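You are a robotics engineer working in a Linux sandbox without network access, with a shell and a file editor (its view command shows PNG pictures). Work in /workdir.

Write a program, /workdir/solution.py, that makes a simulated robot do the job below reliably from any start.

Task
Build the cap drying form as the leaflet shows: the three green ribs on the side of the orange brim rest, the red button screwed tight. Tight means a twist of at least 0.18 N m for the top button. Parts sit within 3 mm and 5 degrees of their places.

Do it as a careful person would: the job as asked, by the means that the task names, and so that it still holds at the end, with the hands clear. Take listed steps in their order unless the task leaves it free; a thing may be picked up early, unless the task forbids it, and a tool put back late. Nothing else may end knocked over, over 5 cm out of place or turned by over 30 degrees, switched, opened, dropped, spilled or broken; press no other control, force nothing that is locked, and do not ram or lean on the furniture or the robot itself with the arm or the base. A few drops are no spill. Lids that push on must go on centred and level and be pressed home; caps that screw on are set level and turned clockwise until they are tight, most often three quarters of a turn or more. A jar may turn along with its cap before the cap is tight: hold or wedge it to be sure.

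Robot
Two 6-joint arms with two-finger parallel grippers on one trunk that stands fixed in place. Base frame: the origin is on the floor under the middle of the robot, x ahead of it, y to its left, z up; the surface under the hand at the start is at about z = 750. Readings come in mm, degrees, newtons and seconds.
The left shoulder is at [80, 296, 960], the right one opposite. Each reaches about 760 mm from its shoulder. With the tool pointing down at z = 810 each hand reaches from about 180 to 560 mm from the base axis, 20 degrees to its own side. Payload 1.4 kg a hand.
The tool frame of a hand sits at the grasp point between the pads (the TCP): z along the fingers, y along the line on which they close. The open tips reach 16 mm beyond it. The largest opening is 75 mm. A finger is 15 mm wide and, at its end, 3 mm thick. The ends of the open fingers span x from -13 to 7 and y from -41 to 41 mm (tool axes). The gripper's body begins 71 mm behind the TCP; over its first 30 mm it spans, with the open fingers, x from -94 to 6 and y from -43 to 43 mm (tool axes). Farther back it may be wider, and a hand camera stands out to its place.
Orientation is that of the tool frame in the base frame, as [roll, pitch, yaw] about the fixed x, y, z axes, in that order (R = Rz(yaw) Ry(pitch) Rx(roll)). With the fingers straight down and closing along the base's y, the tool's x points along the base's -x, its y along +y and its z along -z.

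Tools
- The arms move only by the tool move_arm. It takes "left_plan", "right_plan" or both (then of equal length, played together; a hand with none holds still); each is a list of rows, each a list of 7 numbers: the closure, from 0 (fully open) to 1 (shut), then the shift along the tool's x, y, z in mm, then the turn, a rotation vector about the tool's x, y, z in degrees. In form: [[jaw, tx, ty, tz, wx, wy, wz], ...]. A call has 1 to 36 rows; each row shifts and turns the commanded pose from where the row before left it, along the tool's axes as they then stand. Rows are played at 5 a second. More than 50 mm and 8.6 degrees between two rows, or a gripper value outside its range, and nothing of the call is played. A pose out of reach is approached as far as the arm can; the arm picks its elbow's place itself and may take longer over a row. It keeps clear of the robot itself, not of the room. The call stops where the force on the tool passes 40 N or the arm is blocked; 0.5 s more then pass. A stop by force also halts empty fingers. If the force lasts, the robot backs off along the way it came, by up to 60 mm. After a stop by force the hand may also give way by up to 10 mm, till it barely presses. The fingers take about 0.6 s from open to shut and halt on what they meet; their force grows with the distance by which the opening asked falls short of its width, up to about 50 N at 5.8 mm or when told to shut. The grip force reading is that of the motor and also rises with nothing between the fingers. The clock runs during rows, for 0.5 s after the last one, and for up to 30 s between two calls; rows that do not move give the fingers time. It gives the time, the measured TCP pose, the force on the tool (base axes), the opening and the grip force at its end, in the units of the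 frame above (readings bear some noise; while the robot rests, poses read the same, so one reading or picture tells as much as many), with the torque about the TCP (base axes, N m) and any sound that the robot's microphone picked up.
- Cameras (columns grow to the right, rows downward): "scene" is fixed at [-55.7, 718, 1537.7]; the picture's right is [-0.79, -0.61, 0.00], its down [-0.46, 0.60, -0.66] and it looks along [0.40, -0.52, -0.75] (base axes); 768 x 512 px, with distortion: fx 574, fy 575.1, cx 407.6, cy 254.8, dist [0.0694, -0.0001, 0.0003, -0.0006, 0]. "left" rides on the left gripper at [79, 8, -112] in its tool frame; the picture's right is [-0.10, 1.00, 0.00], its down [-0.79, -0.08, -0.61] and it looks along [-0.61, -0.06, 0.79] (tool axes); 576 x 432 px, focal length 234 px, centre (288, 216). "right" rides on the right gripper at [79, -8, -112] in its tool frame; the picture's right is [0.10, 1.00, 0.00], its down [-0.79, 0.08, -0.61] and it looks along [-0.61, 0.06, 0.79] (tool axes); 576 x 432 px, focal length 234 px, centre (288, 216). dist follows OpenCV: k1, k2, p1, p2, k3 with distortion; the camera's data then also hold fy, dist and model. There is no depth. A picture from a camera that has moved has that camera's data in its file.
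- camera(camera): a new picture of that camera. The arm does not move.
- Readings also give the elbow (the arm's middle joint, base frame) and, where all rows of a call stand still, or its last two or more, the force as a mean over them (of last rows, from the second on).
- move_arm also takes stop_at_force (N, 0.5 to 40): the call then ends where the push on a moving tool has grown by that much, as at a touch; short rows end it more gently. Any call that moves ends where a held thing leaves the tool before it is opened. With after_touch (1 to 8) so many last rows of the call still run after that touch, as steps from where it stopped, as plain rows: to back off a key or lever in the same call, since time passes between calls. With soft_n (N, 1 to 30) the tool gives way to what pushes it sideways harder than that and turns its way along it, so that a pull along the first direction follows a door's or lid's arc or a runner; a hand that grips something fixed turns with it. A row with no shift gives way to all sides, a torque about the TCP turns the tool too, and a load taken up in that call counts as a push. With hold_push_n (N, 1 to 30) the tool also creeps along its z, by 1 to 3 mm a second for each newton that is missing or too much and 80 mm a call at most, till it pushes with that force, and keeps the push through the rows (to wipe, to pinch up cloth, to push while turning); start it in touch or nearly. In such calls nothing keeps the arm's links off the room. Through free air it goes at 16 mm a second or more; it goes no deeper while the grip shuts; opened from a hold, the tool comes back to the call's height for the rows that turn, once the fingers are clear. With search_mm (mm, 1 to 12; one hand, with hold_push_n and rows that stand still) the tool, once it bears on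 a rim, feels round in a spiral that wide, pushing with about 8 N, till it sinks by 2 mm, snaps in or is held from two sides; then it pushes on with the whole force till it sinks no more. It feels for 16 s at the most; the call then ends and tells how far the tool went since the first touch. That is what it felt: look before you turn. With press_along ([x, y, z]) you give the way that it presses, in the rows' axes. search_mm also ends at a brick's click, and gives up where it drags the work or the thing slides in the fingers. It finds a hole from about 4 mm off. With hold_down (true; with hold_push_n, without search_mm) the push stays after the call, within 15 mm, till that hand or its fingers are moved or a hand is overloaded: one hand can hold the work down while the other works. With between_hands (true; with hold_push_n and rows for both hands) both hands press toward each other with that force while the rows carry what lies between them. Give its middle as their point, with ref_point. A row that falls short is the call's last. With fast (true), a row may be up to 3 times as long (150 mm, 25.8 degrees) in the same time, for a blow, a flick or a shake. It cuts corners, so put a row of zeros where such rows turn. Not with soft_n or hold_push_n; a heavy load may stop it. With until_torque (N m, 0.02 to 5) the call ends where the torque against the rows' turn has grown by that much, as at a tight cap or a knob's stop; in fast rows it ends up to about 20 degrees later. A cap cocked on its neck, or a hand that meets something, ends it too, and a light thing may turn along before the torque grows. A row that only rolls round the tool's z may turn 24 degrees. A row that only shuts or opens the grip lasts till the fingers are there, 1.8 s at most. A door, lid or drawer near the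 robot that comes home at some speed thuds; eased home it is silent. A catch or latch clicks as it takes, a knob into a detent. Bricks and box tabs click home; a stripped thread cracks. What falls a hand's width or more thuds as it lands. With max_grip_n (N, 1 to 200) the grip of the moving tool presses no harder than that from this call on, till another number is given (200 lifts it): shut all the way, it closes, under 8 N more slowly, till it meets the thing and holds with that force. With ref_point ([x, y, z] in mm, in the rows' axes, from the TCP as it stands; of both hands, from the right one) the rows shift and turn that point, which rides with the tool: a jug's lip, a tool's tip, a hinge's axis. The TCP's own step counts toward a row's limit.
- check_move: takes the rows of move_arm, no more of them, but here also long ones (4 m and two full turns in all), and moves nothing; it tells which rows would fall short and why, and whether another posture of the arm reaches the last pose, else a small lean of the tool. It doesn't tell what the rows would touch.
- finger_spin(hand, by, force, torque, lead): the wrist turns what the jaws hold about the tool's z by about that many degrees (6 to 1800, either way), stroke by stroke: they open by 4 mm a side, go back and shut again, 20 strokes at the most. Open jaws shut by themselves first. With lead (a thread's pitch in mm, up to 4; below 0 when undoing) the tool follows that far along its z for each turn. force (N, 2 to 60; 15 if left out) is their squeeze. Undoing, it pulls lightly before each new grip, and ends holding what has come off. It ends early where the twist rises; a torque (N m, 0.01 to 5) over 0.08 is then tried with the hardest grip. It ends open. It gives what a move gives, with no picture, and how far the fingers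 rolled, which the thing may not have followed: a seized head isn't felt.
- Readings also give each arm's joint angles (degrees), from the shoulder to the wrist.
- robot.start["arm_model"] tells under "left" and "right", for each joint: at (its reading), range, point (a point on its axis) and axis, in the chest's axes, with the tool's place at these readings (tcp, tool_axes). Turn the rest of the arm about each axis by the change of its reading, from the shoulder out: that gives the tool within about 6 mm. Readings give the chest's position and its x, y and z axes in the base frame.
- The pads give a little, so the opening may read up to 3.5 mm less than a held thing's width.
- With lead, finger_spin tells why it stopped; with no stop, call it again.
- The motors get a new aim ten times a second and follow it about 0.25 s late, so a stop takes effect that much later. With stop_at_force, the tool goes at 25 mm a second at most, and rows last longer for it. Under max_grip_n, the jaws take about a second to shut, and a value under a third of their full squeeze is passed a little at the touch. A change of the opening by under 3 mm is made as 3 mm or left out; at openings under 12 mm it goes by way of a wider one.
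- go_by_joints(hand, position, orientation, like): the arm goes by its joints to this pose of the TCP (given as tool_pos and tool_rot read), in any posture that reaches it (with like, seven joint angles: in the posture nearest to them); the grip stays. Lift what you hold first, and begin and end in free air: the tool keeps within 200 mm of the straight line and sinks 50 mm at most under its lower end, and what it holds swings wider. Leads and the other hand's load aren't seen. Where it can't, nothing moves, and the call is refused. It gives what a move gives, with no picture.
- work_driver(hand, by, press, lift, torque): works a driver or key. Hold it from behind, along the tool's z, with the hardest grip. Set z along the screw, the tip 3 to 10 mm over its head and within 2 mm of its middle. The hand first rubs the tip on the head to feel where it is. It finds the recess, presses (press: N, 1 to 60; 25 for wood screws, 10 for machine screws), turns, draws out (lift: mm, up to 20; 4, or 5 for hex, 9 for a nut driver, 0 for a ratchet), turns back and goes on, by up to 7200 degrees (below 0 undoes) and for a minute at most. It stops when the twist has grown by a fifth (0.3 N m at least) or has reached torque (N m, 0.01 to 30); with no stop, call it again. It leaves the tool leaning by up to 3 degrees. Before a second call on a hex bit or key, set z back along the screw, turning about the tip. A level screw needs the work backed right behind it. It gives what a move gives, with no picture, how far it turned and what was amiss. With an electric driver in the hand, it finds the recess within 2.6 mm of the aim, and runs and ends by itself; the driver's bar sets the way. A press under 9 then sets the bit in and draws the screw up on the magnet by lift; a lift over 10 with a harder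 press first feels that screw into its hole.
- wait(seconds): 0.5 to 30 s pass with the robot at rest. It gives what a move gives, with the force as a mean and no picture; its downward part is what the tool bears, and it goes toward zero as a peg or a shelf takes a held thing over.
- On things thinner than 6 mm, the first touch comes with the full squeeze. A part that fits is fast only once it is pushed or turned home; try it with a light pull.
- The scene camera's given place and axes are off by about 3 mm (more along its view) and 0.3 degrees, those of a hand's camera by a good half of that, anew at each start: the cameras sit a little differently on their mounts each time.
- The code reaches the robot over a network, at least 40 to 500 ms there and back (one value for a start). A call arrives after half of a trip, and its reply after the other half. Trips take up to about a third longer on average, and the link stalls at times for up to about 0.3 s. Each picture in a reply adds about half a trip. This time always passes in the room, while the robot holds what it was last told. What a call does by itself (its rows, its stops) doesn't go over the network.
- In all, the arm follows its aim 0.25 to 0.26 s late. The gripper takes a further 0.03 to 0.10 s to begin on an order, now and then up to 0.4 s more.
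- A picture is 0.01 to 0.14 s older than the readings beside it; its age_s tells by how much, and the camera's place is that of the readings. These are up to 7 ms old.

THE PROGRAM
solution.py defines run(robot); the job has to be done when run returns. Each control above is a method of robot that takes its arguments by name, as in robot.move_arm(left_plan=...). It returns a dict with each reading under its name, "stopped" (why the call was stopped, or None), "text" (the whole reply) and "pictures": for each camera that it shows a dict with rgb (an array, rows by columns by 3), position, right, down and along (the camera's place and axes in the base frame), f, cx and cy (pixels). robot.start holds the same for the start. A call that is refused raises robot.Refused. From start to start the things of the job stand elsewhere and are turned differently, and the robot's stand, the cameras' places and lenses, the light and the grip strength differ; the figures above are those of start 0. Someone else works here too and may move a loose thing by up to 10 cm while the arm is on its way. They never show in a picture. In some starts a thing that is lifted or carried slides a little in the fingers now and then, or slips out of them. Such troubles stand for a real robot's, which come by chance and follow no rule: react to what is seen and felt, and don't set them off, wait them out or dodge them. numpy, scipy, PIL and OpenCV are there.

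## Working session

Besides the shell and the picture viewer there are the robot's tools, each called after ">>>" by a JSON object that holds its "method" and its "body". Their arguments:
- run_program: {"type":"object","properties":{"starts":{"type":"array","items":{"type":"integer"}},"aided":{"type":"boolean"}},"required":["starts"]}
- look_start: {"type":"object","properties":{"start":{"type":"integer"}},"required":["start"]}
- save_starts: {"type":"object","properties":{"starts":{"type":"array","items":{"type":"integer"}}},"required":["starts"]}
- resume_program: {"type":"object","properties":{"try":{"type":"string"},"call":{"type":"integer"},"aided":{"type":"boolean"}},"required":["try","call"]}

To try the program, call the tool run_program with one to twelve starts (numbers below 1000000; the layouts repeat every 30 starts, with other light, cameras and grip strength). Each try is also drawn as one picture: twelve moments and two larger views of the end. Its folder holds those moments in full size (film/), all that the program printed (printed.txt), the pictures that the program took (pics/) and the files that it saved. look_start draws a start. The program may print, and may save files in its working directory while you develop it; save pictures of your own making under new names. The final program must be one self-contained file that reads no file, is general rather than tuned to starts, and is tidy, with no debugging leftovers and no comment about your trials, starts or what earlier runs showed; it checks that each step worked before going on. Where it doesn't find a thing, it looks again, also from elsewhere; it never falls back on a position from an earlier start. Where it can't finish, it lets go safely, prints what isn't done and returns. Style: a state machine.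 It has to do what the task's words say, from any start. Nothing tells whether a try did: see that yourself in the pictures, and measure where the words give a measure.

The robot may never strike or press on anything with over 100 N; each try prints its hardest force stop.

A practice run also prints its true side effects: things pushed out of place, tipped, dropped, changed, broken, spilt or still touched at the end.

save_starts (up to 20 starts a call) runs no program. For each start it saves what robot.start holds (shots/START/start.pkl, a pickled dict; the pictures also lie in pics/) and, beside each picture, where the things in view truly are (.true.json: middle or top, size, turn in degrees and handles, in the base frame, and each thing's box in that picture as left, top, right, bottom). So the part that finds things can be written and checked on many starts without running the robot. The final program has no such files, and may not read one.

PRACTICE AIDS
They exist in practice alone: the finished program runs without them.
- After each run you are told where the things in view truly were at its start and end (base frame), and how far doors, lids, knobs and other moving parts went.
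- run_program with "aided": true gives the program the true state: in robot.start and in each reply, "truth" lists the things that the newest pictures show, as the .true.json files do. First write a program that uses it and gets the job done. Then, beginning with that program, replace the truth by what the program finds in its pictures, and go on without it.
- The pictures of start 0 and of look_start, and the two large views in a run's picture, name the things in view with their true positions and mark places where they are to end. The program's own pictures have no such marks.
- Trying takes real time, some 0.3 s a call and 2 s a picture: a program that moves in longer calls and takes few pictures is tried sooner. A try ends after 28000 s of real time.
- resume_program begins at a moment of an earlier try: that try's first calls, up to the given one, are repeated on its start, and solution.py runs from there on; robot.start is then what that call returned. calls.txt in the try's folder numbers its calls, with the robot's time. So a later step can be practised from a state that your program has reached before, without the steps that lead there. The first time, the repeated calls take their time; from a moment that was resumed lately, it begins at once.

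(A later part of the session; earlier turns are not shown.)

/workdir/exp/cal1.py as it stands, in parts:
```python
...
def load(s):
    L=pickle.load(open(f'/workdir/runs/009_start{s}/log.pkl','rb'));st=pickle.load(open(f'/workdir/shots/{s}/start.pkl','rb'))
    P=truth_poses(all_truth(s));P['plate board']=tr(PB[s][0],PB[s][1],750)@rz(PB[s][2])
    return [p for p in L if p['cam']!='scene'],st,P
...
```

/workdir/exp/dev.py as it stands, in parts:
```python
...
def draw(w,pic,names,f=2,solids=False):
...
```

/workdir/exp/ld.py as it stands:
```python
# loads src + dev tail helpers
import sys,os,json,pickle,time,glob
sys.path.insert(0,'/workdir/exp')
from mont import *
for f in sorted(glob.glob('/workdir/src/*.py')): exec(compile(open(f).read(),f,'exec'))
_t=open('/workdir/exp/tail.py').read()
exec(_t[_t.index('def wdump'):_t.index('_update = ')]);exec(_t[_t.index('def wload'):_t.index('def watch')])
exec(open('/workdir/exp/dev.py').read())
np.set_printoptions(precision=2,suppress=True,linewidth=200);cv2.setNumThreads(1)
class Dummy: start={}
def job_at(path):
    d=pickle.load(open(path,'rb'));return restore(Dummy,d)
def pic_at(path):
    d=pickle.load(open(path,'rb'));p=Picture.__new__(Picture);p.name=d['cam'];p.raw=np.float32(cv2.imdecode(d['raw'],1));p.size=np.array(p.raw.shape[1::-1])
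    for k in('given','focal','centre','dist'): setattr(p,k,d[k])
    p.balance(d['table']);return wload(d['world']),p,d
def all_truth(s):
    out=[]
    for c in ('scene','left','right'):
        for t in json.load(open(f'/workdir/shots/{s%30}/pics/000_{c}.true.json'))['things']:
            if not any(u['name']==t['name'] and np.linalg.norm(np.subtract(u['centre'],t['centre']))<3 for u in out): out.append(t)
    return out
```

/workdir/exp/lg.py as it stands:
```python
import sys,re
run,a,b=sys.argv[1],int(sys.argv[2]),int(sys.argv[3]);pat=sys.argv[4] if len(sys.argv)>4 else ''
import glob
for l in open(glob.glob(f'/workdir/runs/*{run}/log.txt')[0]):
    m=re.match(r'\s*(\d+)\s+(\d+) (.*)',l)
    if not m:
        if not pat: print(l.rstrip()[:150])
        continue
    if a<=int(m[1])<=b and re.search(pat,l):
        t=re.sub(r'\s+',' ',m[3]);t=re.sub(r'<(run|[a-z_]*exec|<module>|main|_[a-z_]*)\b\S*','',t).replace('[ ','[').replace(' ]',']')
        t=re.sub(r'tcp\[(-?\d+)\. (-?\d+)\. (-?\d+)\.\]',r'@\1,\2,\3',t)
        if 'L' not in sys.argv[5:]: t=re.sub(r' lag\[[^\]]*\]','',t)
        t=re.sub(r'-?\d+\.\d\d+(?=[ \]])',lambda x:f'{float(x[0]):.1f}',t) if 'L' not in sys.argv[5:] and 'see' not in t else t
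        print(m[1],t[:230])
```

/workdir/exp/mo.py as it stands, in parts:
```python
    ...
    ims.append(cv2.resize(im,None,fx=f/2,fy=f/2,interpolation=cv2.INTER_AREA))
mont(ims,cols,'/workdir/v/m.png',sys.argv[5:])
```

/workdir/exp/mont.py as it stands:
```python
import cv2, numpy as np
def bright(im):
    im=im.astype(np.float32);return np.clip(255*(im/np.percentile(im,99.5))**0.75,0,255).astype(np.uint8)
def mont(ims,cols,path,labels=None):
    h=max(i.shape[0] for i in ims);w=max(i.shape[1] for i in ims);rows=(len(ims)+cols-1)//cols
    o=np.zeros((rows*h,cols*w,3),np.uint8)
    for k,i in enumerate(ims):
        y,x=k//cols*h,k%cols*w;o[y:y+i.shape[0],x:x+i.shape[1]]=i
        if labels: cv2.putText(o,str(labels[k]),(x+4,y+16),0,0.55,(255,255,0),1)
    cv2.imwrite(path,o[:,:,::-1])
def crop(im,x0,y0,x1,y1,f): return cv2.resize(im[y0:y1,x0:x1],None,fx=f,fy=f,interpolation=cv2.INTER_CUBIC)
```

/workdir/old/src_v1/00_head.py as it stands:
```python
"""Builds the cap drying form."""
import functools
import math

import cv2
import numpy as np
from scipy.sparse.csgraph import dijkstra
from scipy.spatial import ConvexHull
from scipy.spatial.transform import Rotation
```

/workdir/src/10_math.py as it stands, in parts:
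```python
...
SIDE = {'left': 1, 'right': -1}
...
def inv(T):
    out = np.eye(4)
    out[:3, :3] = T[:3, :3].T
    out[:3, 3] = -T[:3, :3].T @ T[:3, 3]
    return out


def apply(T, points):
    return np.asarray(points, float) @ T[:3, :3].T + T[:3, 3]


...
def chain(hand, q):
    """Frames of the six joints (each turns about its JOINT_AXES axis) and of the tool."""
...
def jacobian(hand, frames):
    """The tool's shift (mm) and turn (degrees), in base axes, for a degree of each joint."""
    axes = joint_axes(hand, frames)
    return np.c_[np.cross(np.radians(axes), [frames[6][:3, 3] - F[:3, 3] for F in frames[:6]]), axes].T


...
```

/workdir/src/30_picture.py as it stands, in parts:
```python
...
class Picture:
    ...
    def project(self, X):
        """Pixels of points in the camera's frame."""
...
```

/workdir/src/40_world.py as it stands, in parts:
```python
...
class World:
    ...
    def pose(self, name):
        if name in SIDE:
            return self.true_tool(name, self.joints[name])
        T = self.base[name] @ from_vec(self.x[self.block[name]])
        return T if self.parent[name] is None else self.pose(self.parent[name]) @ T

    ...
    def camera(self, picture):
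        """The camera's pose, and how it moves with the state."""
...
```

```bash
cd /workdir; python3 exp/lg.py 012_start8 204 230 | cut -c1-190; echo; python3 exp/lg.py 012_start0 186 320 'insert|lower|release|STATE pick' | cut -c1-170
```

```text
204 r nudge<creep n2 @406,33,830 F[-0.3 0.4 0.8] w28.4 
205 see r pick green 3:0.61/0.5/60 
206 r jaws<pick n2 @406,34,830 F[1.1 -0.8 0.4] w5.0 
207 r slide<pick n5 @403,31,852 F[-0.3 -0.3 -0.5] w5.0 rel[38.1 138.1 -73.9 -0.8 -1.2 60.3] 
207 === STATE carry green 3 right tilt40 lift0 slot5 cost13.6 cpu31
209 r travel<carry n37 @304,190,964 F[0.4 0. -0.1] w5.0 rel[14.2 -1.3 39.1 -0.2 0.3 -0.1] 
210 see r carry plate:0.86/3.1/332 green 3:0.76/2.8/85 rel[14.2 -1.12 35.9 0.05 -0.22 1.35] doubt 1.00
210 === STATE align green 3 right tilt40 lift0 slot5 cost13.6 cpu31
211 l travel<observe n25 @254,283,932 F[0. 1.2 0.6] w45.6 rel[14.3 -1.9 35.9 0.1 -0.2 1.5] 
212 see l align plate:0.76/1.8/312 green 3:0.72/0.9/84 rel[14.82 -1.81 35.28 0.07 -0.75 1.45] doubt 0.37
213 r slide<hover n5 @316,194,937 F[-0.4 -5.2 -0.8] w5.0 rel[3.7 1.9 11.0 0.5 -0.8 -0.0] 
214 see r hover<align green 3:0.84/1.6/84 plate:0.83/1.4/331 rel[3.11 1.7 11.08 0.48 -0.88 0.35] doubt 0.33
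215 see l hover<align green 3:0.54/1.8/78 plate:0.70/2.0/297 rel[3.51 1.7 11.17 0.48 -0.97 0.36] doubt 0.26
216 r nudge<hover n2 @318,196,941 F[-0.5 -1.1 -0.3] w5.0 rel[-0.4 0.5 15.0 0.3 -0.2 0.6] 
217 see r hover<align green 3:0.85/1.0/84 plate:0.84/2.3/331 rel[-0.22 -0.03 14.65 0.28 -0.26 0.77] doubt 0.26
218 see l hover<align green 3:0.71/1.1/79 plate:0.72/0.6/295 rel[-0.32 -0.03 14.47 0.28 -0.19 0.76] doubt 0.22
219 r nudge<hover n2 @319,197,941 F[0.6 2.9 -0.4] w5.0 rel[-1.9 -0.2 15.8 -0.2 0.1 0.3] 
220 see r hover<align green 3:0.87/0.6/85 plate:0.84/3.1/340 rel[-1.67 -0.32 15.36 -0.15 0.02 0.36] doubt 0.21
221 see l hover<align green 3:0.70/0.9/81 plate:0.74/0.4/295 rel[-1.65 -0.33 15.25 -0.14 0.02 0.36] doubt 0.19
221 === STATE insert green 3 right tilt40 lift0 slot5 cost13.6 cpu32
222 r slide<insert n4 @322,201,936 F[1. 2. 4.9] w5.0 rel[-7.2 -2.4 11.9 -0.9 1.1 -0.1] 
223 r insert n12 @323,200,936 F[-0.9 0.1 1.4] w5.0 rel[-7.3 -0.8 11.8 -0.7 1.3 -0.2] 
224 r insert n12 @321,197,936 F[-0.4 -3.1 -0.6] w5.0 rel[-4.2 0.5 11.0 -0.6 0.9 -0.0] 
225 r insert n12 @321,198,936 F[-0.3 -0.5 0.1] w5.0 rel[-4.5 -0.3 11.4 -0.9 1.0 -0.0] 
226 r insert n12 @322,196,936 F[-0.4 -0.8 0.4] w5.0 rel[-4.3 1.8 11.5 -0.5 1.0 -0.1] 
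227 r insert n12 @322,197,936 F[-2.4 -2.7 -0.1] w5.0 rel[-5.7 0.5 11.6 -0.9 1.5 0.1] 
227 TROUBLE the green 3 does not go on
227 Traceback (most recent call last):
  File "solution.py", line 2023, in run
    try: J.run(getattr(J, FIRST or (d['state'] if RESUME else 'begin')))
         ~~~~~^^^^^^^^^^^^^^^^^^^^^^^^^^^^^^^^^^^^^^^^^^^^^^^^^^^^^^^^^^
  File "solution.py", line 1609, in run
    state = state()
  File "solution.py", line 2010, in g
    try: return f()
                ~^^
  File "solution.py", line 1886, in insert
    raise Trouble(f'the {move.name} does not go on')
<run_path>.Trouble: the green 3 does not go on

227 END

187 === STATE insert plate left tilt48 lift0 slotNone cost7.0 cpu28
188 l slide<insert n4 @372,261,981 F[1.1 0.6 -1.4] w29.7 rel[-0.1 0.2 97.2 0.2 -0.1 -0.6] 
188 === STATE lower plate left tilt48 lift0 slotNone cost7.0 cpu28
189 l slide<lower n5 @372,261,956 F[-1.1 -0.4 -0.4] w29.7 rel[-0.1 0.1 72.9 -0. -0.1 -0.1] 
190 l slide<lower n4 @373,261,932 F[0.6 1.8 -0.1] w29.7 rel[0.2 -0.0 48.5 0.1 -0.2 -0.1] 
191 l slide<lower n5 @372,260,909 F[-0.4 0.8 0.1] w29.7 rel[0.2 -0.6 25.2 0.3 -0.5 0.0] 
192 l slide<lower n5 @372,260,885 F[1.1 -0.4 -1.1] w29.7 rel[0.5 -0.7 1.7 0.2 -0.6 -0.1] 
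193 l slide<lower n2 @373,260,883 F[-1.3 -0.5 1.4] w29.7 rel[0.7 -0.3 -0.1 0.3 -0.5 0.0] 
193 === STATE release plate left tilt48 lift0 slotNone cost7.0 cpu28
194 see l release plate:0.84/0.1/332 foot:0.87/0.9/50 rel[0.91 -0.12 0.5 0.34 -0.58 0.06] doubt 0.66
196 l jaws<release n2 @374,260,884 F[-0.1 0.9 0.3] w45.5 rel[2.2 -0.1 0.4 0.2 -0.7 0.1] 
198 see l release foot:0.88/0.6/82 plate:0.84/2.0/327 
198 === STATE pick green 3 left tilt10 lift0 slot1 cost7.3 cpu28
218 === STATE insert green 3 left tilt10 lift0 slot1 cost7.3 cpu30
219 l slide<insert n4 @422,295,929 F[0.9 0.5 0.4] w5.0 rel[-0.5 -0.4 4.9 -0.1 0.2 0.4] 
219 === STATE lower green 3 left tilt10 lift0 slot1 cost7.3 cpu30
220 l slide<lower n2 @422,295,924 F[0.5 0.8 0.3] w5.0 rel[-0.0 0.1 -1. 0.1 -0.1 0.3] 
220 === STATE release green 3 left tilt10 lift0 slot1 cost7.3 cpu30
221 see l release green 3:- plate:0.89/1.7/238 rel[-0.16 -0.33 -0.74 -0.03 -0.08 0.4] doubt 0.42
222 l jaws<release n2 @422,294,923 F[0.4 0.6 -0.7] w16.2 rel[-0.3 -0.5 -1.8 0.1 -0.2 0.3] 
224 see l release plate:0.88/1.5/242 green 3:0.84/1.0/57 
224 === STATE pick green 2 left tilt10 lift0 slot0 cost7.3 cpu30
249 === STATE insert green 2 left tilt10 lift0 slot0 cost7.3 cpu33
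250 l slide<insert n4 @434,254,930 F[0.4 -0.8 1.2] w5.0 rel[0.7 -0.0 4.5 -0.1 -0.6 0.7] 
250 === STATE lower green 2 left tilt10 lift0 slot0 cost7.3 cpu33
251 l slide<lower n3 @434,254,924 F[0.5 0.5 0.4] w5.0 rel[0.4 0.1 -0.8 -0.2 -0.6 0.2] 
251 === STATE release green 2 left tilt10 lift0 slot0 cost7.3 cpu33
252 see l release green 2:0.87/0.1/28 plate:0.82/1.6/222 rel[0.57 0.12 -0.19 -0.1 -0.55 0.17] doubt 0.18
254 l jaws<release n2 @433,254,924 F[-1. -0.7 -0.6] w16.2 rel[0.1 -0.1 -1.0 -0.1 -0.4 0.1] 
256 see l release plate:0.86/1.4/228 green 2:0.63/1.9/53 
256 === STATE pick green 1 left tilt10 lift0 slot7 cost7.4 cpu33
280 === STATE insert green 1 left tilt10 lift0 slot7 cost7.4 cpu36
281 l slide<insert n4 @414,217,929 F[0.3 -0.6 1.1] w5.0 rel[0.5 1.6 3.8 0.4 -0.0 -0.3] 
281 === STATE lower green 1 left tilt10 lift0 slot7 cost7.4 cpu36
282 l slide<lower n2 @414,217,924 F[-0.6 -1.2 1.5] w5.0 rel[0.5 0.8 -1.2 0.1 -0.2 -0.2] 
282 === STATE release green 1 left tilt10 lift0 slot7 cost7.4 cpu36
283 see l release green 1:0.60/0.1/18 plate:0.81/2.1/161 rel[0.69 0.83 -0.89 0.05 -0.25 -0.49] doubt 0.22
285 l jaws<release n2 @414,217,924 F[-1. -0.5 0.9] w16.2 rel[0.5 0.6 -1.3 -0.1 -0.3 -0.5] 
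287 see l release plate:0.83/1.4/182 green 1:0.81/0.7/62 
287 === STATE pick yellow 4 right tilt40 lift0 slot5 cost14.8 cpu37
312 === STATE insert yellow 4 right tilt40 lift0 slot5 cost14.8 cpu39
313 r slide<insert n3 @340,229,938 F[1.1 2.6 4.6] w5.0 rel[-7.9 -1.7 12.3 -1.2 0.8 0.8] 
314 r insert n12 @337,228,938 F[-0.6 -2.9 -0.3] w5.0 rel[-5.7 -1.2 12.7 -0.8 1.3 -0.1] 
315 r insert n12 @337,227,937 F[-1.8 -3.7 1.1] w5.0 rel[-5.7 -0.9 11.8 -0.9 1.5 -0.1] 
316 r insert n12 @337,227,938 F[-0.3 0.6 2.7] w5.0 rel[-5.8 -0.8 12.2 -0.9 1.4 -0.1] 
317 r insert n12 @337,226,938 F[-1.7 -2.9 -0.1] w5.0 rel[-5.3 0.5 12.6 -0.8 1.6 -0.2] 
318 r insert n12 @338,226,938 F[-1.7 -2.2 -0.1] w5.0 rel[-5.5 1.4 12.9 -0.6 1.5 -0.3] 
```

```bash
cd /workdir; python3 exp/lg.py 012_start5 0 180 'found|place_foot|plate' | cut -c1-130 | head -60; echo; python3 exp/lg.py 012_start12 82 90 '' | grep -v '^ ' | cut -c1-330; echo; python3 exp/lg.py 012_start13 0 50 'found|button|travel' | cut -c1-100
```

```text
8  found board 0.8 [479. 59. 750.] -91
8  found collar 0.9 [604. 114. 758.] 0
8  found button 1.0 [577. -10. 758.] 0
10  found brim 0.7 [318. 558. 758.] -78
13  found plate 0.8 [501. 506. 758.] 92
13  found foot 0.8 [527. 279. 750.] 30
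13  found disc 0.8 [541. 110. 758.] 0
15 see l track<check_loose plate:0.78/2.2/233 
17 see l track<check_loose plate:0.83/1.0/341 
17  found sleeve 0.8 [526. 38. 758.] 0
19 see l track<check_loose plate:0.83/0.4/351 
21 see l track<check_loose plate:0.81/1.4/327 
24 see r track<check_loose plate:0.62/1.9/28 
24 === STATE place_foot cpu15
26 l jaws<place_foot n2 @251,430,1052 F[1.3 1. 0.8] w55.1 
27 l travel<place_foot n15 @483,279,952 F[0.2 0.4 0.5] w55.1 
28 see l track<place_foot foot:0.73/1.7/223 
29 l travel<place_foot n16 @498,263,959 F[-1.3 0.8 -0.4] w55.1 
31 l slide<place_foot n5 @513,267,938 F[1.3 -0.4 0.7] w55.1 
33 l slide<place_foot n5 @526,276,920 F[-3.1 0.8 -0.7] w55.1 
34 see l place_foot foot:0.79/1.9/208 
36 l jaws<place_foot n2 @529,276,921 F[-2.9 -1.6 -0.2] w12.5 
37 l place_foot n27 @419,276,960 F[-1.4 -4.1 12.] w11.9 
38 l place_foot n1 @421,275,962 F[-3.5 -1.9 -1.] w11.9 
39 see l place_foot foot:0.80/2.0/130 
40 l jaws<place_foot n2 @421,275,963 F[-1.1 -0.6 0.2] w44.9 
42 see l place_foot foot:0.77/1.3/113 
169 === STATE pick plate left tilt48 lift0 slotNone cost6.9 cpu27
172 see l track<sight plate:0.80/1.8/348 
174 see l track<sight plate:0.79/1.2/354 
176 see l pick plate:0.78/1.9/315 
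178 see l pick plate:0.78/1.2/310 
179 TROUBLE the plate is not in the jaws

82 see l release foot:0.80/1.3/159 sleeve:0.88/1.0/54 
82 === STATE plan sleeve left tilt54 lift74 slotNone cost13.4 cpu18
82 === STATE pick brim left tilt20 lift73 slotNone cost13.2 cpu18
83 l jaws<pick n2 @314,268,915 F[-0.4 -0.4 -0.5] w59.0 
84  TEXT move_arm None left hand out of reach, approached as far as the arm can: row 4 (row 4: the arm would meet the robot's body; short by 5.0 mm and 0.0 degrees) | left joints allow a turn about the tool's z of: [130.0, -120.0]
84 l travel<pick n18 @290,272,961 F[0.1 -0.8 -1.6] w59.0 out of reach
84 TROUBLE the left arm was stopped: out of reach
84 Traceback (most recent call last):
<run_path>.Trouble: the left arm was stopped: out of reach

84 END

5 l travel<park n10 @249,430,1049 F[0.7 -0.4 1.1] w75.1 
6 r travel<park n11 @249,-429,1048 F[0.3 -0.8 0.9] w75.1 
7 r travel<overlook n16 @313,-112,1031 F[-1.2 -1. -1.9] w75.1 
8  found board 0.8 [460. 36. 750.] -90
8  found brim 0.8 [329. 466. 758.] 90
8  found sleeve 0.8 [515. 79. 758.] 0
8  found collar 0.9 [604. 62. 758.] 0
9 r travel<overlook n3 @386,-91,1052 F[-0.5 -1. 0.6] w75.1 
11 r travel<park n17 @249,-429,1051 F[0.1 0.6 0.7] w75.1 
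12 l travel<overlook n10 @303,231,1053 F[-0.7 0. -0.2] w75.1 
13  found plate 0.8 [516. 519. 758.] 8
13  found foot 0.9 [532. 244. 750.] -2
13  found button 0.9 [495. -3. 758.] 0
14 l travel<overlook n7 @382,397,983 F[-2.7 -0.7 -1.1] w75.1 
15 see l track<check_loose button:- 
16 l travel<overlook n6 @468,309,974 F[-3.6 0.1 -1.9] w75.1 
17 see l track<check_loose button:0.35/0.2/37 
17  found disc 0.9 [564. -2. 758.] 0
18 l travel<park n10 @250,437,1058 F[1.1 -0.5 1.4] w75.1 
19 r travel<overlook n27 @454,23,952 F[-0.9 -0.2 -1.] w75.1 
21 r travel<overlook n12 @462,-212,965 F[0.7 0.1 -0.4] w75.1 
22  found button 0.9 [493. -6. 758.] 0
23 r travel<park n14 @247,-431,1053 F[1.5 -0.3 1.4] w75.1 
24 l travel<overlook n12 @433,248,969 F[-2.6 0.4 -1.4] w75.1 
25 see l track<check_loose button:0.42/0.2/27 
26 l travel<park n11 @247,434,1059 F[0.9 1.2 1.7] w75.1 
27 r travel<overlook n12 @285,-212,982 F[0.8 0.3 0.7] w75.1 
29 r travel<overlook n10 @270,35,971 F[-1.4 -2.8 -1.3] w75.1 
31 r travel<park n22 @246,-431,1051 F[1.9 0.1 0.8] w75.1 
32 l travel<overlook n6 @340,522,983 F[-0.4 -0.8 0.7] w75.1 
34 l travel<park n6 @249,435,1057 F[0.1 0.2 0.7] w75.1 
35 r travel<overlook n25 @541,-51,952 F[-5.3 -2.7 -1.2] w75.1 
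37 r travel<park n24 @247,-430,1048 F[1. -0.5 2.] w75.1 
38 l travel<overlook n8 @432,467,970 F[-2.5 -0.9 -0.7] w75.1 
40 l travel<park n8 @252,438,1059 F[1.6 1.4 2.1] w75.1 
41 r travel<overlook n20 @336,-12,986 F[0.1 0.1 -0.6] w75.1 
42 TROUBLE not found: button
```

```bash
cd /workdir; export OMP_NUM_THREADS=1 OPENBLAS_NUM_THREADS=1; cat >> exp/ld.py <<'E'
def moves_of(d):
    out=[]
    with open(d+'/moves.pkl','rb') as f:
        while True:
            try: out.append(pickle.load(f))
            except Exception: return out
def cutout(w,p,n,r=40,f=4,names=None):
    im=draw(w,p,names or [n],f);c=p.project(apply(inv(w.camera(p)[0])@w.pose(n),w.shape[n].points.mean(0)));x,y=np.int32(np.clip(c,r,p.size-r)*f)
    return im[y-r*f:y+r*f,x-r*f:x+r*f]
E
cat > /tmp/a.py <<'E'
exec(open('/workdir/exp/ld.py').read())
ims=[]
for c in(17,25):
    w,p,d=pic_at(f'/workdir/runs/012_start13/w/{c:04d}.pkl');ims.append(cutout(w,p,'button'))
w,p,d=pic_at(f'/workdir/runs/012_start5/w/0172.pkl');ims.append(cutout(w,p,'plate',80,2))
mont(ims,3,'/workdir/v/m.png')
# joint stiffness from torque readings
for run in sorted(glob.glob('/workdir/runs/012_*')):
    M=moves_of(run)
    for h in SIDE:
        A=[m for m in M if m['hand']==h and not m['stop']]
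        if len(A)<25: continue
        lag=np.array([m['aims'][-1]-m['q'] for m in A]);tau=[]
        for m in A:
            J=jacobian(h,chain(h,m['q']));tau.append(-(J[:3].T@np.array(m['F'])/1000*57.3+J[3:].T@np.array(m['M'])))
        tau=np.array(tau);k=(lag*tau).sum(0)/(lag*lag).sum(0)
        print(run[-7:],h[0],len(A),'k',k.round(3),'res',(tau-k*lag).std(0).round(2),'tau',tau.std(0).round(2))
E
python3 /tmp/a.py
```

```text
_start0 l 145 k [ 0.17  0.26  0.43 -0.    0.03  0.04] res [0.22 0.34 0.33 0.22 0.1  0.05] tau [0.23 0.39 0.41 0.22 0.1  0.05]
_start0 r 36 k [ 0.46  0.17  0.45 -0.11  0.01  0.06] res [0.23 0.58 0.49 0.43 0.12 0.06] tau [0.25 0.58 0.62 0.44 0.12 0.06]
start12 l 39 k [0.13 0.8  0.85 0.08 0.04 0.06] res [0.25 0.43 0.36 0.23 0.1  0.04] tau [0.25 0.62 0.48 0.28 0.1  0.05]
_start5 l 89 k [ 0.72  0.3   0.82  0.09 -0.01  0.08] res [0.26 0.51 0.43 0.38 0.12 0.05] tau [0.32 0.55 0.71 0.39 0.12 0.06]
_start7 l 153 k [0.18 0.36 0.67 0.01 0.04 0.01] res [0.25 0.44 0.41 0.29 0.11 0.05] tau [0.26 0.5  0.54 0.29 0.11 0.05]
_start7 r 92 k [ 0.33  0.09  0.54 -0.2  -0.02  0.05] res [0.22 0.48 0.52 0.4  0.11 0.05] tau [0.24 0.49 0.62 0.42 0.11 0.06]
_start8 l 97 k [ 0.29  0.33  0.73  0.02 -0.02  0.08] res [0.27 0.37 0.39 0.27 0.1  0.05] tau [0.28 0.42 0.52 0.27 0.1  0.06]
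_start8 r 32 k [ 0.16  0.17  0.81 -0.12 -0.    0.05] res [0.31 0.52 0.45 0.42 0.11 0.05] tau [0.32 0.52 0.65 0.43 0.11 0.05]
```

View /workdir/v/m.png

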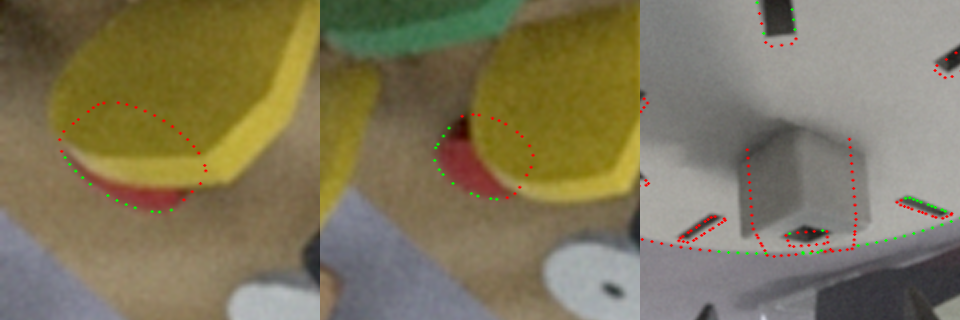

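```bash
cd /workdir && ls && wc -l src/* && cat build.sh && cat src/00_head.py src/10_math.py
```

```text
build.sh
exp
kin0.py
old
pics
runs
shots
solution.py
src
start0
v
   14 src/00_head.py
  160 src/10_math.py
  123 src/20_shapes.py
  107 src/22_parts.py
   24 src/25_robot_body.py
  138 src/30_picture.py
  319 src/40_world.py
  123 src/50_room.py
  167 src/55_eyes.py
  163 src/60_arms.py
  196 src/65_plans.py
   33 src/67_views.py
  349 src/70_job.py
 1916 total
#!/bin/bash
# build.sh final | dev [extra.py] [resume state file]
cd /workdir
cat src/*.py > solution.py
if [ "$1" != final ]; then
  cat exp/tail.py >> solution.py
  [ -n "$2" ] && [ "$2" != - ] && cat $2 >> solution.py
  [ -n "$3" ] && python3 -c "
import sys,base64,zlib
print('import base64,zlib\nRESUME=%r\nRESUME_DATA=zlib.decompress(base64.b64decode(%r))'%(sys.argv[1],base64.b64encode(zlib.compress(open(sys.argv[1],'rb').read()))))" $3 >> solution.py
fi
python3 -c "compile(open('solution.py').read(),'s','exec')" && wc -l solution.py
"""Builds the cap drying form."""
import collections
import copy
import functools
import itertools
import math

import cv2
import numpy as np
from scipy.optimize import linear_sum_assignment
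from scipy.sparse.csgraph import dijkstra
from scipy.spatial import ConvexHull
from scipy.spatial.transform import Rotation

# ---------------------------------------------------------------- frames and kinematics

SIDE = {'left': 1, 'right': -1}
OTHER = {'left': 'right', 'right': 'left'}
JOINT_LO = np.array([-148., -88, 24, -88, 2, -118])
JOINT_HI = np.array([173., 118, 175, 88, 178, 118])
FLIP = np.diag([-1., 1, -1, 1])
FOREARM, FOREARM_BEND = np.hypot(245, 60), np.degrees(np.arctan2(60, 245))


def turn(i, j, deg):
    c, s = math.cos(math.radians(deg)), math.sin(math.radians(deg))
    T = np.eye(4)
    T[i, i], T[i, j], T[j, i], T[j, j] = c, -s, s, c
    return T


def rx(deg):
    return turn(1, 2, deg)


def ry(deg):
    return turn(2, 0, deg)


def rz(deg):
    return turn(0, 1, deg)


def tr(*p):
    T = np.eye(4)
    T[:3, 3] = p[0] if len(p) == 1 else p
    return T


def inv(T):
    out = np.eye(4)
    out[:3, :3] = T[:3, :3].T
    out[:3, 3] = -T[:3, :3].T @ T[:3, 3]
    return out


def apply(T, points):
    return np.asarray(points, float) @ T[:3, :3].T + T[:3, 3]


def to_vec(T):
    """A pose as shift (mm) and rotation vector (degrees)."""
    return np.r_[T[:3, 3], Rotation.from_matrix(T[:3, :3]).as_rotvec(degrees=True)]


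def from_vec(v):
    T = tr(v[:3])
    T[:3, :3] = cv2.Rodrigues(np.radians(np.asarray(v[3:], float)))[0]
    return T


def blend(A, B, share):
    T = A @ from_vec(np.r_[0, 0, 0, to_vec(inv(A) @ B)[3:] * share])
    T[:3, 3] = A[:3, 3] + share * (B[:3, 3] - A[:3, 3])
    return T


def wrap(deg, period=360):
    return (deg + period / 2) % period - period / 2


def heading(v):
    return math.degrees(math.atan2(v[1], v[0]))


def yaw(T):
    return heading(T[:3, 0])


def lean(T):
    return math.degrees(math.acos(min(1.0, T[2, 2])))


def unit(deg):
    return np.array([math.cos(math.radians(deg)), math.sin(math.radians(deg)), 0])


def tool(position, azimuth, tilt):
    """Tool pose with level jaws; the fingers point down, tilted forward towards the azimuth."""
    return tr(position) @ rz(azimuth) @ ry(-tilt) @ FLIP


def arm_base(hand):
    return np.array([60., 300 * SIDE[hand], 960])


def bearing(hand, point):
    return heading(np.asarray(point)[:2] - arm_base(hand)[:2])


def chain(hand, q):
    """Frames of the six joints (each turns about its JOINT_AXES axis) and of the tool."""
    s = SIDE[hand]
    frames = [tr(arm_base(hand)) @ rz(-s * q[0])]
    for link in (tr(20, 0, 0) @ ry(q[1]), tr(0, 0, 264) @ ry(q[2] - 90), tr(245, 0, 60) @ ry(q[3] - 90),
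                 tr(0, 0, -74) @ rx(s * (q[4] - 90)), rz(s * q[5]), tr(-44, 0, -166.3) @ FLIP):
        frames.append(frames[-1] @ link)
    return frames


def joint_axes(hand, frames):
    s = SIDE[hand]
    return np.array([sign * F[:3, k] for F, k, sign in zip(frames, (2, 1, 1, 1, 0, 2), (-s, 1, 1, 1, s, s))])


def jacobian(hand, frames):
    """The tool's shift (mm) and turn (degrees), in base axes, for a degree of each joint."""
    axes = joint_axes(hand, frames)
    return np.c_[np.cross(np.radians(axes), [frames[6][:3, 3] - F[:3, 3] for F in frames[:6]]), axes].T


def fk(hand, q):
    return chain(hand, q)[-1]


def ik(hand, T):
    """Joint angles (elbow up) for a tool pose, or None if the pose lies beyond the arm's length."""
    s = SIDE[hand]
    wrist = T[:3, 3] - 166.3 * T[:3, 2] - 44 * T[:3, 0] - arm_base(hand)
    azimuth = heading(wrist)
    M = rz(-azimuth) @ T @ FLIP
    pitch = math.atan2(M[0, 2], M[2, 2])
    r = math.hypot(wrist[0], wrist[1]) - 20 + 74 * math.sin(pitch)
    z = wrist[2] + 74 * math.cos(pitch)
    c = (r * r + z * z - 264 ** 2 - FOREARM ** 2) / (2 * 264 * FOREARM)
    if abs(c) > 1:
        return None
    bend = math.acos(c)
    shoulder = math.degrees(math.atan2(r, z) - math.atan2(FOREARM * math.sin(bend), 264 + FOREARM * c))
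    elbow = math.degrees(bend) + FOREARM_BEND
    swing = math.degrees(math.asin(np.clip(-M[1, 2], -1, 1)))
    return np.array([-s * azimuth, shoulder, elbow, math.degrees(pitch) - shoulder - elbow + 180,
                     90 + s * swing, s * math.degrees(math.atan2(M[1, 0], M[1, 1]))])


def joint_margin(q):
    return -99.0 if q is None else float(min((q - JOINT_LO).min(), (JOINT_HI - q).min()))


def read_pose(reply, hand):
    T = tr(reply[hand + '_tool_pos'])
    T[:3, :3] = Rotation.from_euler('xyz', reply[hand + '_tool_rot'], degrees=True).as_matrix()
    return T


def read_joints(reply, hand):
    """The joint readings, made finer with the help of the tool's pose."""
    q = np.array(reply[hand + '_joint angles'])[[0, 1, 3, 4, 5, 6]]
    frames, T = chain(hand, q), read_pose(reply, hand)
    weight = 1 / np.array([0.07, 0.07, 0.07, 0.04, 0.04, 0.04])
    J = jacobian(hand, frames) * weight[:, None]
    miss = np.r_[T[:3, 3] - frames[6][:3, 3], to_vec(T @ inv(frames[6]))[3:]] * weight
    return q + np.linalg.solve(J.T @ J + np.eye(6) / 0.035 ** 2, J.T @ miss)
```

```bash
cd /workdir && cat src/70_job.py
```

```text
# ---------------------------------------------------------------- the job

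RACK = functools.reduce(lambda rack, rib: rack.include(shape_of(rib[0]), rib[1]), zip(RIBS, HOLDERS), Shape())
LOOSE = ['board', 'plate', 'brim', 'foot', 'sleeve', 'disc', 'collar', 'button']
STATIONS = [(380, -70), (520, -20), (450, 200), (430, 420), (560, 320), (560, 100), (560, -200), (340, -200),
            (330, 110), (380, 560), (660, 0)]
# Poses of a thing that look much alike, and the doubt that goes with them.
LOOKALIKES = {'board': ([tr(0, 45 * k, 0) for k in (0, 1, -1)], [2, 2, 0, 0, 0, 0.5]),
              'plate': ([rz(0), rz(45)], [1.5, 1.5, 0, 0, 0, 1]),
              'foot': ([rz(angle) for angle in range(0, 90, 10)], [1.5, 1.5, 0, 0, 0, 6])}
STEPS = ['sleeve', 'brim', 'collar', 'plate', 'green', 'yellow', 'disc', 'button']
FREE = 99.0


class Lost(Trouble):
    """A thing is not where it was believed to be."""

    def __init__(self, name):
        super().__init__(f'the {name} is not where it was')
        self.name = name


def opening(name):
    """The point of a part that meets its place first."""
    return np.array([TAB_MIDDLE, 0, -TAB_LENGTH] if is_rib(name) else [0., 0, 0])


class Job:
    """The state machine. Each state is a method that returns the next one."""

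    def __init__(self, robot):
        self.robot, self.world = robot, World(robot.start)
        self.eyes = Eyes(robot, self.world)
        self.arms = {hand: Arm(robot, self.world, hand) for hand in SIDE}
        self.lenses = {hand: Picture(hand, robot.start['pictures'][hand]) for hand in SIDE}
        self.move, self.slots, self.last_seen = None, {}, {}

    def run(self, state):
        while state:
            try:
                state = state()
            except Lost as lost:
                self.last_seen[lost.name] = self.world.pose(lost.name)[:3, 3]
                self.world.forget(lost.name)
                state = self.survey

    # ------------------------------------------------------------ finding the things

    def begin(self):
        for arm in self.arms.values():
            arm.send([arm.joints - [0, 12, 0, 0, 0, 0]])
            arm.anchor()
        for arm in self.arms.values():
            arm.park()
        return self.survey

    def look(self, hand, *names):
        """Takes a picture with a hand's camera. Returns the fits of the named things."""
        return self.eyes.update(self.eyes.picture(hand), names)

    def overlook(self, point, hands=None, distances=(360, 410, 460, 510)):
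        """A picture of a place on the table from above, or None if no hand gets there."""
        for hand in hands or sorted(SIDE, key=lambda hand: SIDE[hand] * (120 - point[1])):
            room = Room(self.world, hand, ignore=[OTHER[hand]])
            for q in viewpoints(room, np.r_[point[:2], BOARD_Z], distances, (66, 56, 76, 46), (0, 25, -25), (20,)):
                self.arms[OTHER[hand]].park()
                self.arms[hand].travel(q)
                return self.eyes.picture(hand)
        return None

    def check_loose(self, picture):
        """Follows the loose things in a picture, and forgets those that are gone."""
        world = self.world
        for name in LOOSE:
            if name in world.parent and world.parent[name] is None:
                if name in LOOKALIKES and name not in world.parent.values():
                    self.eyes.reconsider(picture, name, *LOOKALIKES[name])
                else:
                    world.loosen(name, sideways(name, 1.5, 0.5))
                fit = self.eyes.track(picture, name)
                if fit and not good(fit) and name not in world.parent.values():
                    self.last_seen[name] = world.pose(name)[:3, 3]
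                    world.forget(name)

    def missing(self):
        return [name for name in LOOSE if name not in self.world.parent]

    def survey(self):
        world = self.world
        places = [self.last_seen[name] for name in self.missing() if name in self.last_seen] + STATIONS
        unchecked = []
        for _ in range(20):
            unchecked = [name for name in unchecked if name in world.parent]
            if self.missing() and places:
                picture = self.overlook(places.pop(0))
            elif unchecked:
                name = unchecked.pop()
                picture = self.overlook(apply(world.pose(name), world.shape[name].points.mean(0)))
            else:
                break
            if picture:
                self.check_loose(picture)
                for name in self.missing():
                    height = TABLE_Z if name in ('board', 'foot') else BOARD_Z
                    spread = np.add(sideways(name, 30, 6), [0, 0, 1, 0.25, 0.25, 0])
                    rests = [tr(0, 0, height) @ T for T in turns(name, 15 if name == 'foot' else 8)]
                    if self.eyes.search(picture, name, rests, spread, RACK if name == 'board' else None):
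                        unchecked += [name] if name in LOOKALIKES else []
        if self.missing():
            raise Trouble('not found: ' + ', '.join(self.missing()))
        if world.shape['board'] is RACK:
            world.shape['board'] = SHAPES['board']
            for name, holder in zip(RIBS, HOLDERS):
                world.put(name, world.pose('board') @ holder, [0.6, 0.3, 0.2, 0.5, 0.3, 0.5], 'board')
        return self.plan if 'foot' in self.slots else self.place_foot

    def sight(self, hand, name):
        """Looks at a thing that should be before the hand. Returns whether it is in view."""
        fit = self.eyes.track(self.eyes.picture(hand), name)
        if fit and not good(fit):
            raise Lost(name)
        return fit is not None

    def observe(self, hand, point, names, doubt):
        """Brings a free hand's camera to where it tells most about these things."""
        for q in best_viewpoints(self.world, self.lenses[hand], point, names, doubt)[:4]:
            try:
                return self.arms[hand].travel(q)
            except Trouble:
                continue

    def withdraw(self, arm, distance=45):
        """Takes an open hand away from what it held, the way that leaves it most room."""
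        room, T = Room(self.world, arm.hand), arm.pose
        ways = [normalised(np.array([0, 0, up]) - back * T[:3, 2]) for up, back in ((1, 0), (1, 1), (0, 1), (-0.4, 1))]

        def roominess(way):
            readings = [self.world.reading_for(arm.hand, tr(way * distance * share) @ T) for share in (0.25, 0.5, 1)]
            return sum(-99 if joint_margin(q) < 1 else room.gap(q, 20) for q in readings)

        arm.slide(tr(max(ways, key=roominess) * distance) @ T, step=12)

    # ------------------------------------------------------------ the foot

    def place_foot(self):
        world = self.world
        hand, grasp, goal = plan_drag(world)
        arm = self.arms[hand]
        self.arms[OTHER[hand]].park()
        arm.jaws(55)
        arm.travel_to(world.pose('foot') @ grasp @ tr(0, 0, -60))
        picture = self.eyes.picture(hand)
        self.eyes.reconsider(picture, 'foot', *LOOKALIKES['foot'])
        if not good(self.eyes.track(picture, 'foot')):
            raise Lost('foot')
        hand, grasp, goal = plan_drag(world, [hand], square=True)
        arm.travel_to(world.pose('foot') @ grasp @ tr(0, 0, -50))
        for back in (25, 0):
            self.sight(hand, 'foot')
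            arm.slide(world.pose('foot') @ grasp @ tr(0, 0, -back))
        self.look(hand, 'foot')
        arm.creep(world.pose('foot') @ grasp, tries=1)
        width = arm.jaws(0, max_grip_n=200)
        if not 9 < width < 18:
            raise Trouble('the post is not in the jaws')
        pull = tr(0, 0, FOOT_PULL)
        start, end = arm.pose, goal @ grasp
        arm.send(arm.aims_for(arm.line(pull @ start) + arm.line(pull @ end, 10, pull @ start)
                              + arm.line(end, 10, pull @ end), False))
        arm.send([arm.joints + arm.bias])
        held = arm.pose @ inv(grasp)
        T = tr(*apply(arm.pose, inv(grasp)[:3, :3] @ [0, 0, grasp[2, 3]] + inv(grasp)[:3, 3])[:2], TABLE_Z) @ rz(
            heading(held[:3, 1]) - 90)
        world.put('foot', T, [10, 10, 0.3, 0.1, 0.1, 5])
        world.confine('foot', hand, T, T @ tr(0, 0, grasp[2, 3]) @ rz(yaw(grasp)), [4, 0.5, FREE, FREE, FREE, 0.5])
        self.look(hand, 'foot')
        arm.jaws(45)
        self.withdraw(arm, 55)
        self.look(hand, 'foot')
        self.slots['foot'] = None
        return self.plan

    # ------------------------------------------------------------ one part after the other

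    def seated(self, name):
        return self.world.holder(name) == 'foot'

    def rib_slots(self, colour):
        """The slots that ribs of a colour belong in: the green ones face the brim rest."""
        ahead = yaw(self.world.pose('brim')) - yaw(self.world.pose('plate'))
        return [k for k in range(8) if (abs(wrap(45 * k - ahead)) < 67) == (colour == 'green')]

    def plan_rib(self, colour):
        targets, taken = self.rib_slots(colour), self.slots.values()
        ribs = [name for name in RIBS if kind(name) == colour and self.slots.get(name) not in targets]
        targets = [k for k in targets if k not in taken]
        if self.move and self.move.onward is not None and self.move.name in self.slots:
            ribs, targets = [self.move.name], [self.move.onward]
        return RibPlanner(self.world, ribs[0]).next_move(ribs, targets, [k for k in range(8) if k not in taken])

    def next_step(self):
        for step in STEPS:
            if step in ('green', 'yellow'):
                if any(self.slots.get(name) not in self.rib_slots(step) for name in RIBS if kind(name) == step):
                    return step
            elif not self.seated(step):
                return step
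        return None

    def plan(self):
        step = self.next_step()
        if step is None:
            return self.tighten
        self.move = self.plan_rib(step) if is_rib(step) else plan_stacking(self.world, step, SEAT_HEIGHT[step])
        if self.move is None:
            raise Trouble(f'no way to bring the {step} part to its place')
        return self.pick

    def pick(self):
        world, move = self.world, self.move
        arm, name = self.arms[move.hand], move.name
        self.arms[OTHER[move.hand]].park()
        arm.jaws(wide_open(name))
        arm.travel_to(tr(0, 0, rise(name)) @ world.pose(name) @ move.grasp)
        world.loosen(name, sideways(name, 1.5, 1))
        if not self.sight(move.hand, name):
            picture = self.overlook(world.pose(name)[:3, 3], [move.hand], (230, 280, 340, 400))
            if not (picture and good(self.eyes.track(picture, name))):
                raise Lost(name)
            arm.travel_to(tr(0, 0, rise(name)) @ world.pose(name) @ move.grasp)
        arm.slide(tr(0, 0, rise(name) / 2) @ world.pose(name) @ move.grasp)
        self.sight(move.hand, name)
        arm.slide(world.pose(name) @ move.grasp)
        self.look(move.hand, name)
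        arm.creep(world.pose(name) @ move.grasp, weights=(0.7, 0.7, 0.7, 1, 1, 1), tries=1)
        self.look(move.hand, name)
        width = arm.jaws(0)
        if abs(width + 1 - GRIP_WIDTH[kind(name)]) > 3:
            raise Trouble(f'the {name} is not in the jaws')
        self.slots.pop(name, None)
        world.rebase(name, move.hand)
        world.loosen(name, [0.4, 2, 0.4, 3, 1, 3], arm.pose)
        world.confine(name, move.hand, arm.pose @ inv(move.grasp), arm.pose, [FREE, 0.15, FREE, 0.3, FREE, 0.3])
        arm.slide(tr(0, 0, 30) @ arm.pose)
        return self.carry

    def target(self, offset):
        """The tool pose that brings the held part to this offset from its seat."""
        world, move = self.world, self.move
        return world.pose(move.parent) @ move.seat @ offset @ inv(world.pose(move.name)) @ world.pose(move.hand)

    def carry(self):
        world, move = self.world, self.move
        arm = self.arms[move.hand]
        arm.travel_to(self.target(move.way_in))
        world.loosen(move.parent, [0.2, 0.2, 0, 0.2, 0.2, 0.5] if is_rib(move.name) else sideways('foot', 0.3, 0.2))
        world.loosen(move.name, [0.7, 0, 0.7, 0, 1.5, 0], arm.pose)
        self.look(move.hand, move.parent, move.name)
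        return self.align

    def misfit(self, world):
        """The doubt, in millimetres, about where the held part's opening is relative to its place."""
        move = self.move
        cover = world.doubt(move.name, move.parent, world.pose(move.name) @ tr(opening(move.name)))
        return math.sqrt(np.diag(cover) @ np.square([0.5 if is_rib(move.name) else 1, 1, 0.3, 0.3, 0.3, 0.2 if PERIOD.get(kind(move.name), 360) else 0]))

    def hover(self, height, cameras, rounds):
        world, move = self.world, self.move
        arm = self.arms[move.hand]
        arm.slide(self.target(tr(0, 0, height)))
        for k in range(rounds + 1):
            for camera in cameras:
                self.look(camera, move.name, move.parent)
            step = arm.correction(self.target(tr(0, 0, height)), apply(inv(arm.pose) @ world.pose(move.name), opening(move.name)),
                                  (1, 1, 0.3, 0.8, 0.8, 0.5))
            if step is None or k == rounds:
                break
            arm.nudge(step)

    def gate(self):
        """How far over its seat the held part is when it begins to go in."""
        move = self.move
        if is_rib(move.name):
            return TAB_LENGTH
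        return (STUD_TOP if move.name in ('disc', 'button') else SHOULDER) - move.seat[2, 3]

    def align(self):
        world, move = self.world, self.move
        cameras = [move.hand]
        if self.misfit(world) > 0.55:
            cameras.append(OTHER[move.hand])
            point = (world.pose(move.parent) @ move.seat @ tr(opening(move.name) + [0, 0, self.gate()]))[:3, 3]
            self.observe(cameras[1], point, [move.name, move.parent], self.misfit)
            self.look(cameras[1], move.parent, move.name)
        if move.seat[2, 3] < SHOULDER and not is_rib(move.name):
            self.hover(STUD_TOP + 6 - move.seat[2, 3], cameras, 1)
        self.hover(self.gate() + 4, cameras, 2)
        return self.insert

    def height(self):
        """How far the held part is over its seat."""
        world, move = self.world, self.move
        return apply(inv(world.pose(move.parent) @ move.seat) @ world.pose(move.name), opening(move.name))[2] - opening(move.name)[2]

    def insert(self):
        world, move = self.world, self.move
        arm, gate = self.arms[move.hand], self.gate()
        arm.slide(tr(0, 0, gate - 8 - self.height()) @ arm.pose, step=4, trust=0)
        goal = self.target(tr(0, 0, gate - 8))
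        for radius in (0.7, 1.4, 2.2, 3.0, 4.0):
            if self.height() < gate - 4 or move.name == 'button':
                break
            arm.guide([world.reading_for(move.hand, tr(radius * unit(angle)) @ goal) for angle in range(0, 720, 60)],
                      take_up=False, trust=0)
        if move.name == 'button':
            return self.tighten
        if self.height() > gate - 4:
            raise Trouble(f'the {move.name} does not go on')
        return self.lower

    def lower(self):
        move = self.move
        arm = self.arms[move.hand]
        for _ in range(8):
            if self.height() < move.lift + 1.5:
                break
            arm.slide(self.target(tr(0, 0, max(self.height() - 25, move.lift or -3))), trust=0)
        return self.release

    def release(self):
        world, move = self.world, self.move
        arm = self.arms[move.hand]
        self.look(move.hand, move.name, move.parent)
        self.arms[OTHER[move.hand]].park()
        arm.jaws(GRIP_WIDTH[kind(move.name)] + (10 if is_rib(move.name) else 16))
        world.put(move.name, world.pose(move.parent) @ move.seat, [0.5, 0.5, 0.7, 0.5, 0.5, 1], move.parent)
        self.slots[move.name] = move.slot
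        self.withdraw(arm)
        self.look(move.hand, move.parent, move.name)
        return self.plan

    def tighten(self):
        return None


def run(robot):
    job = Job(robot)
    job.run(job.begin)
```

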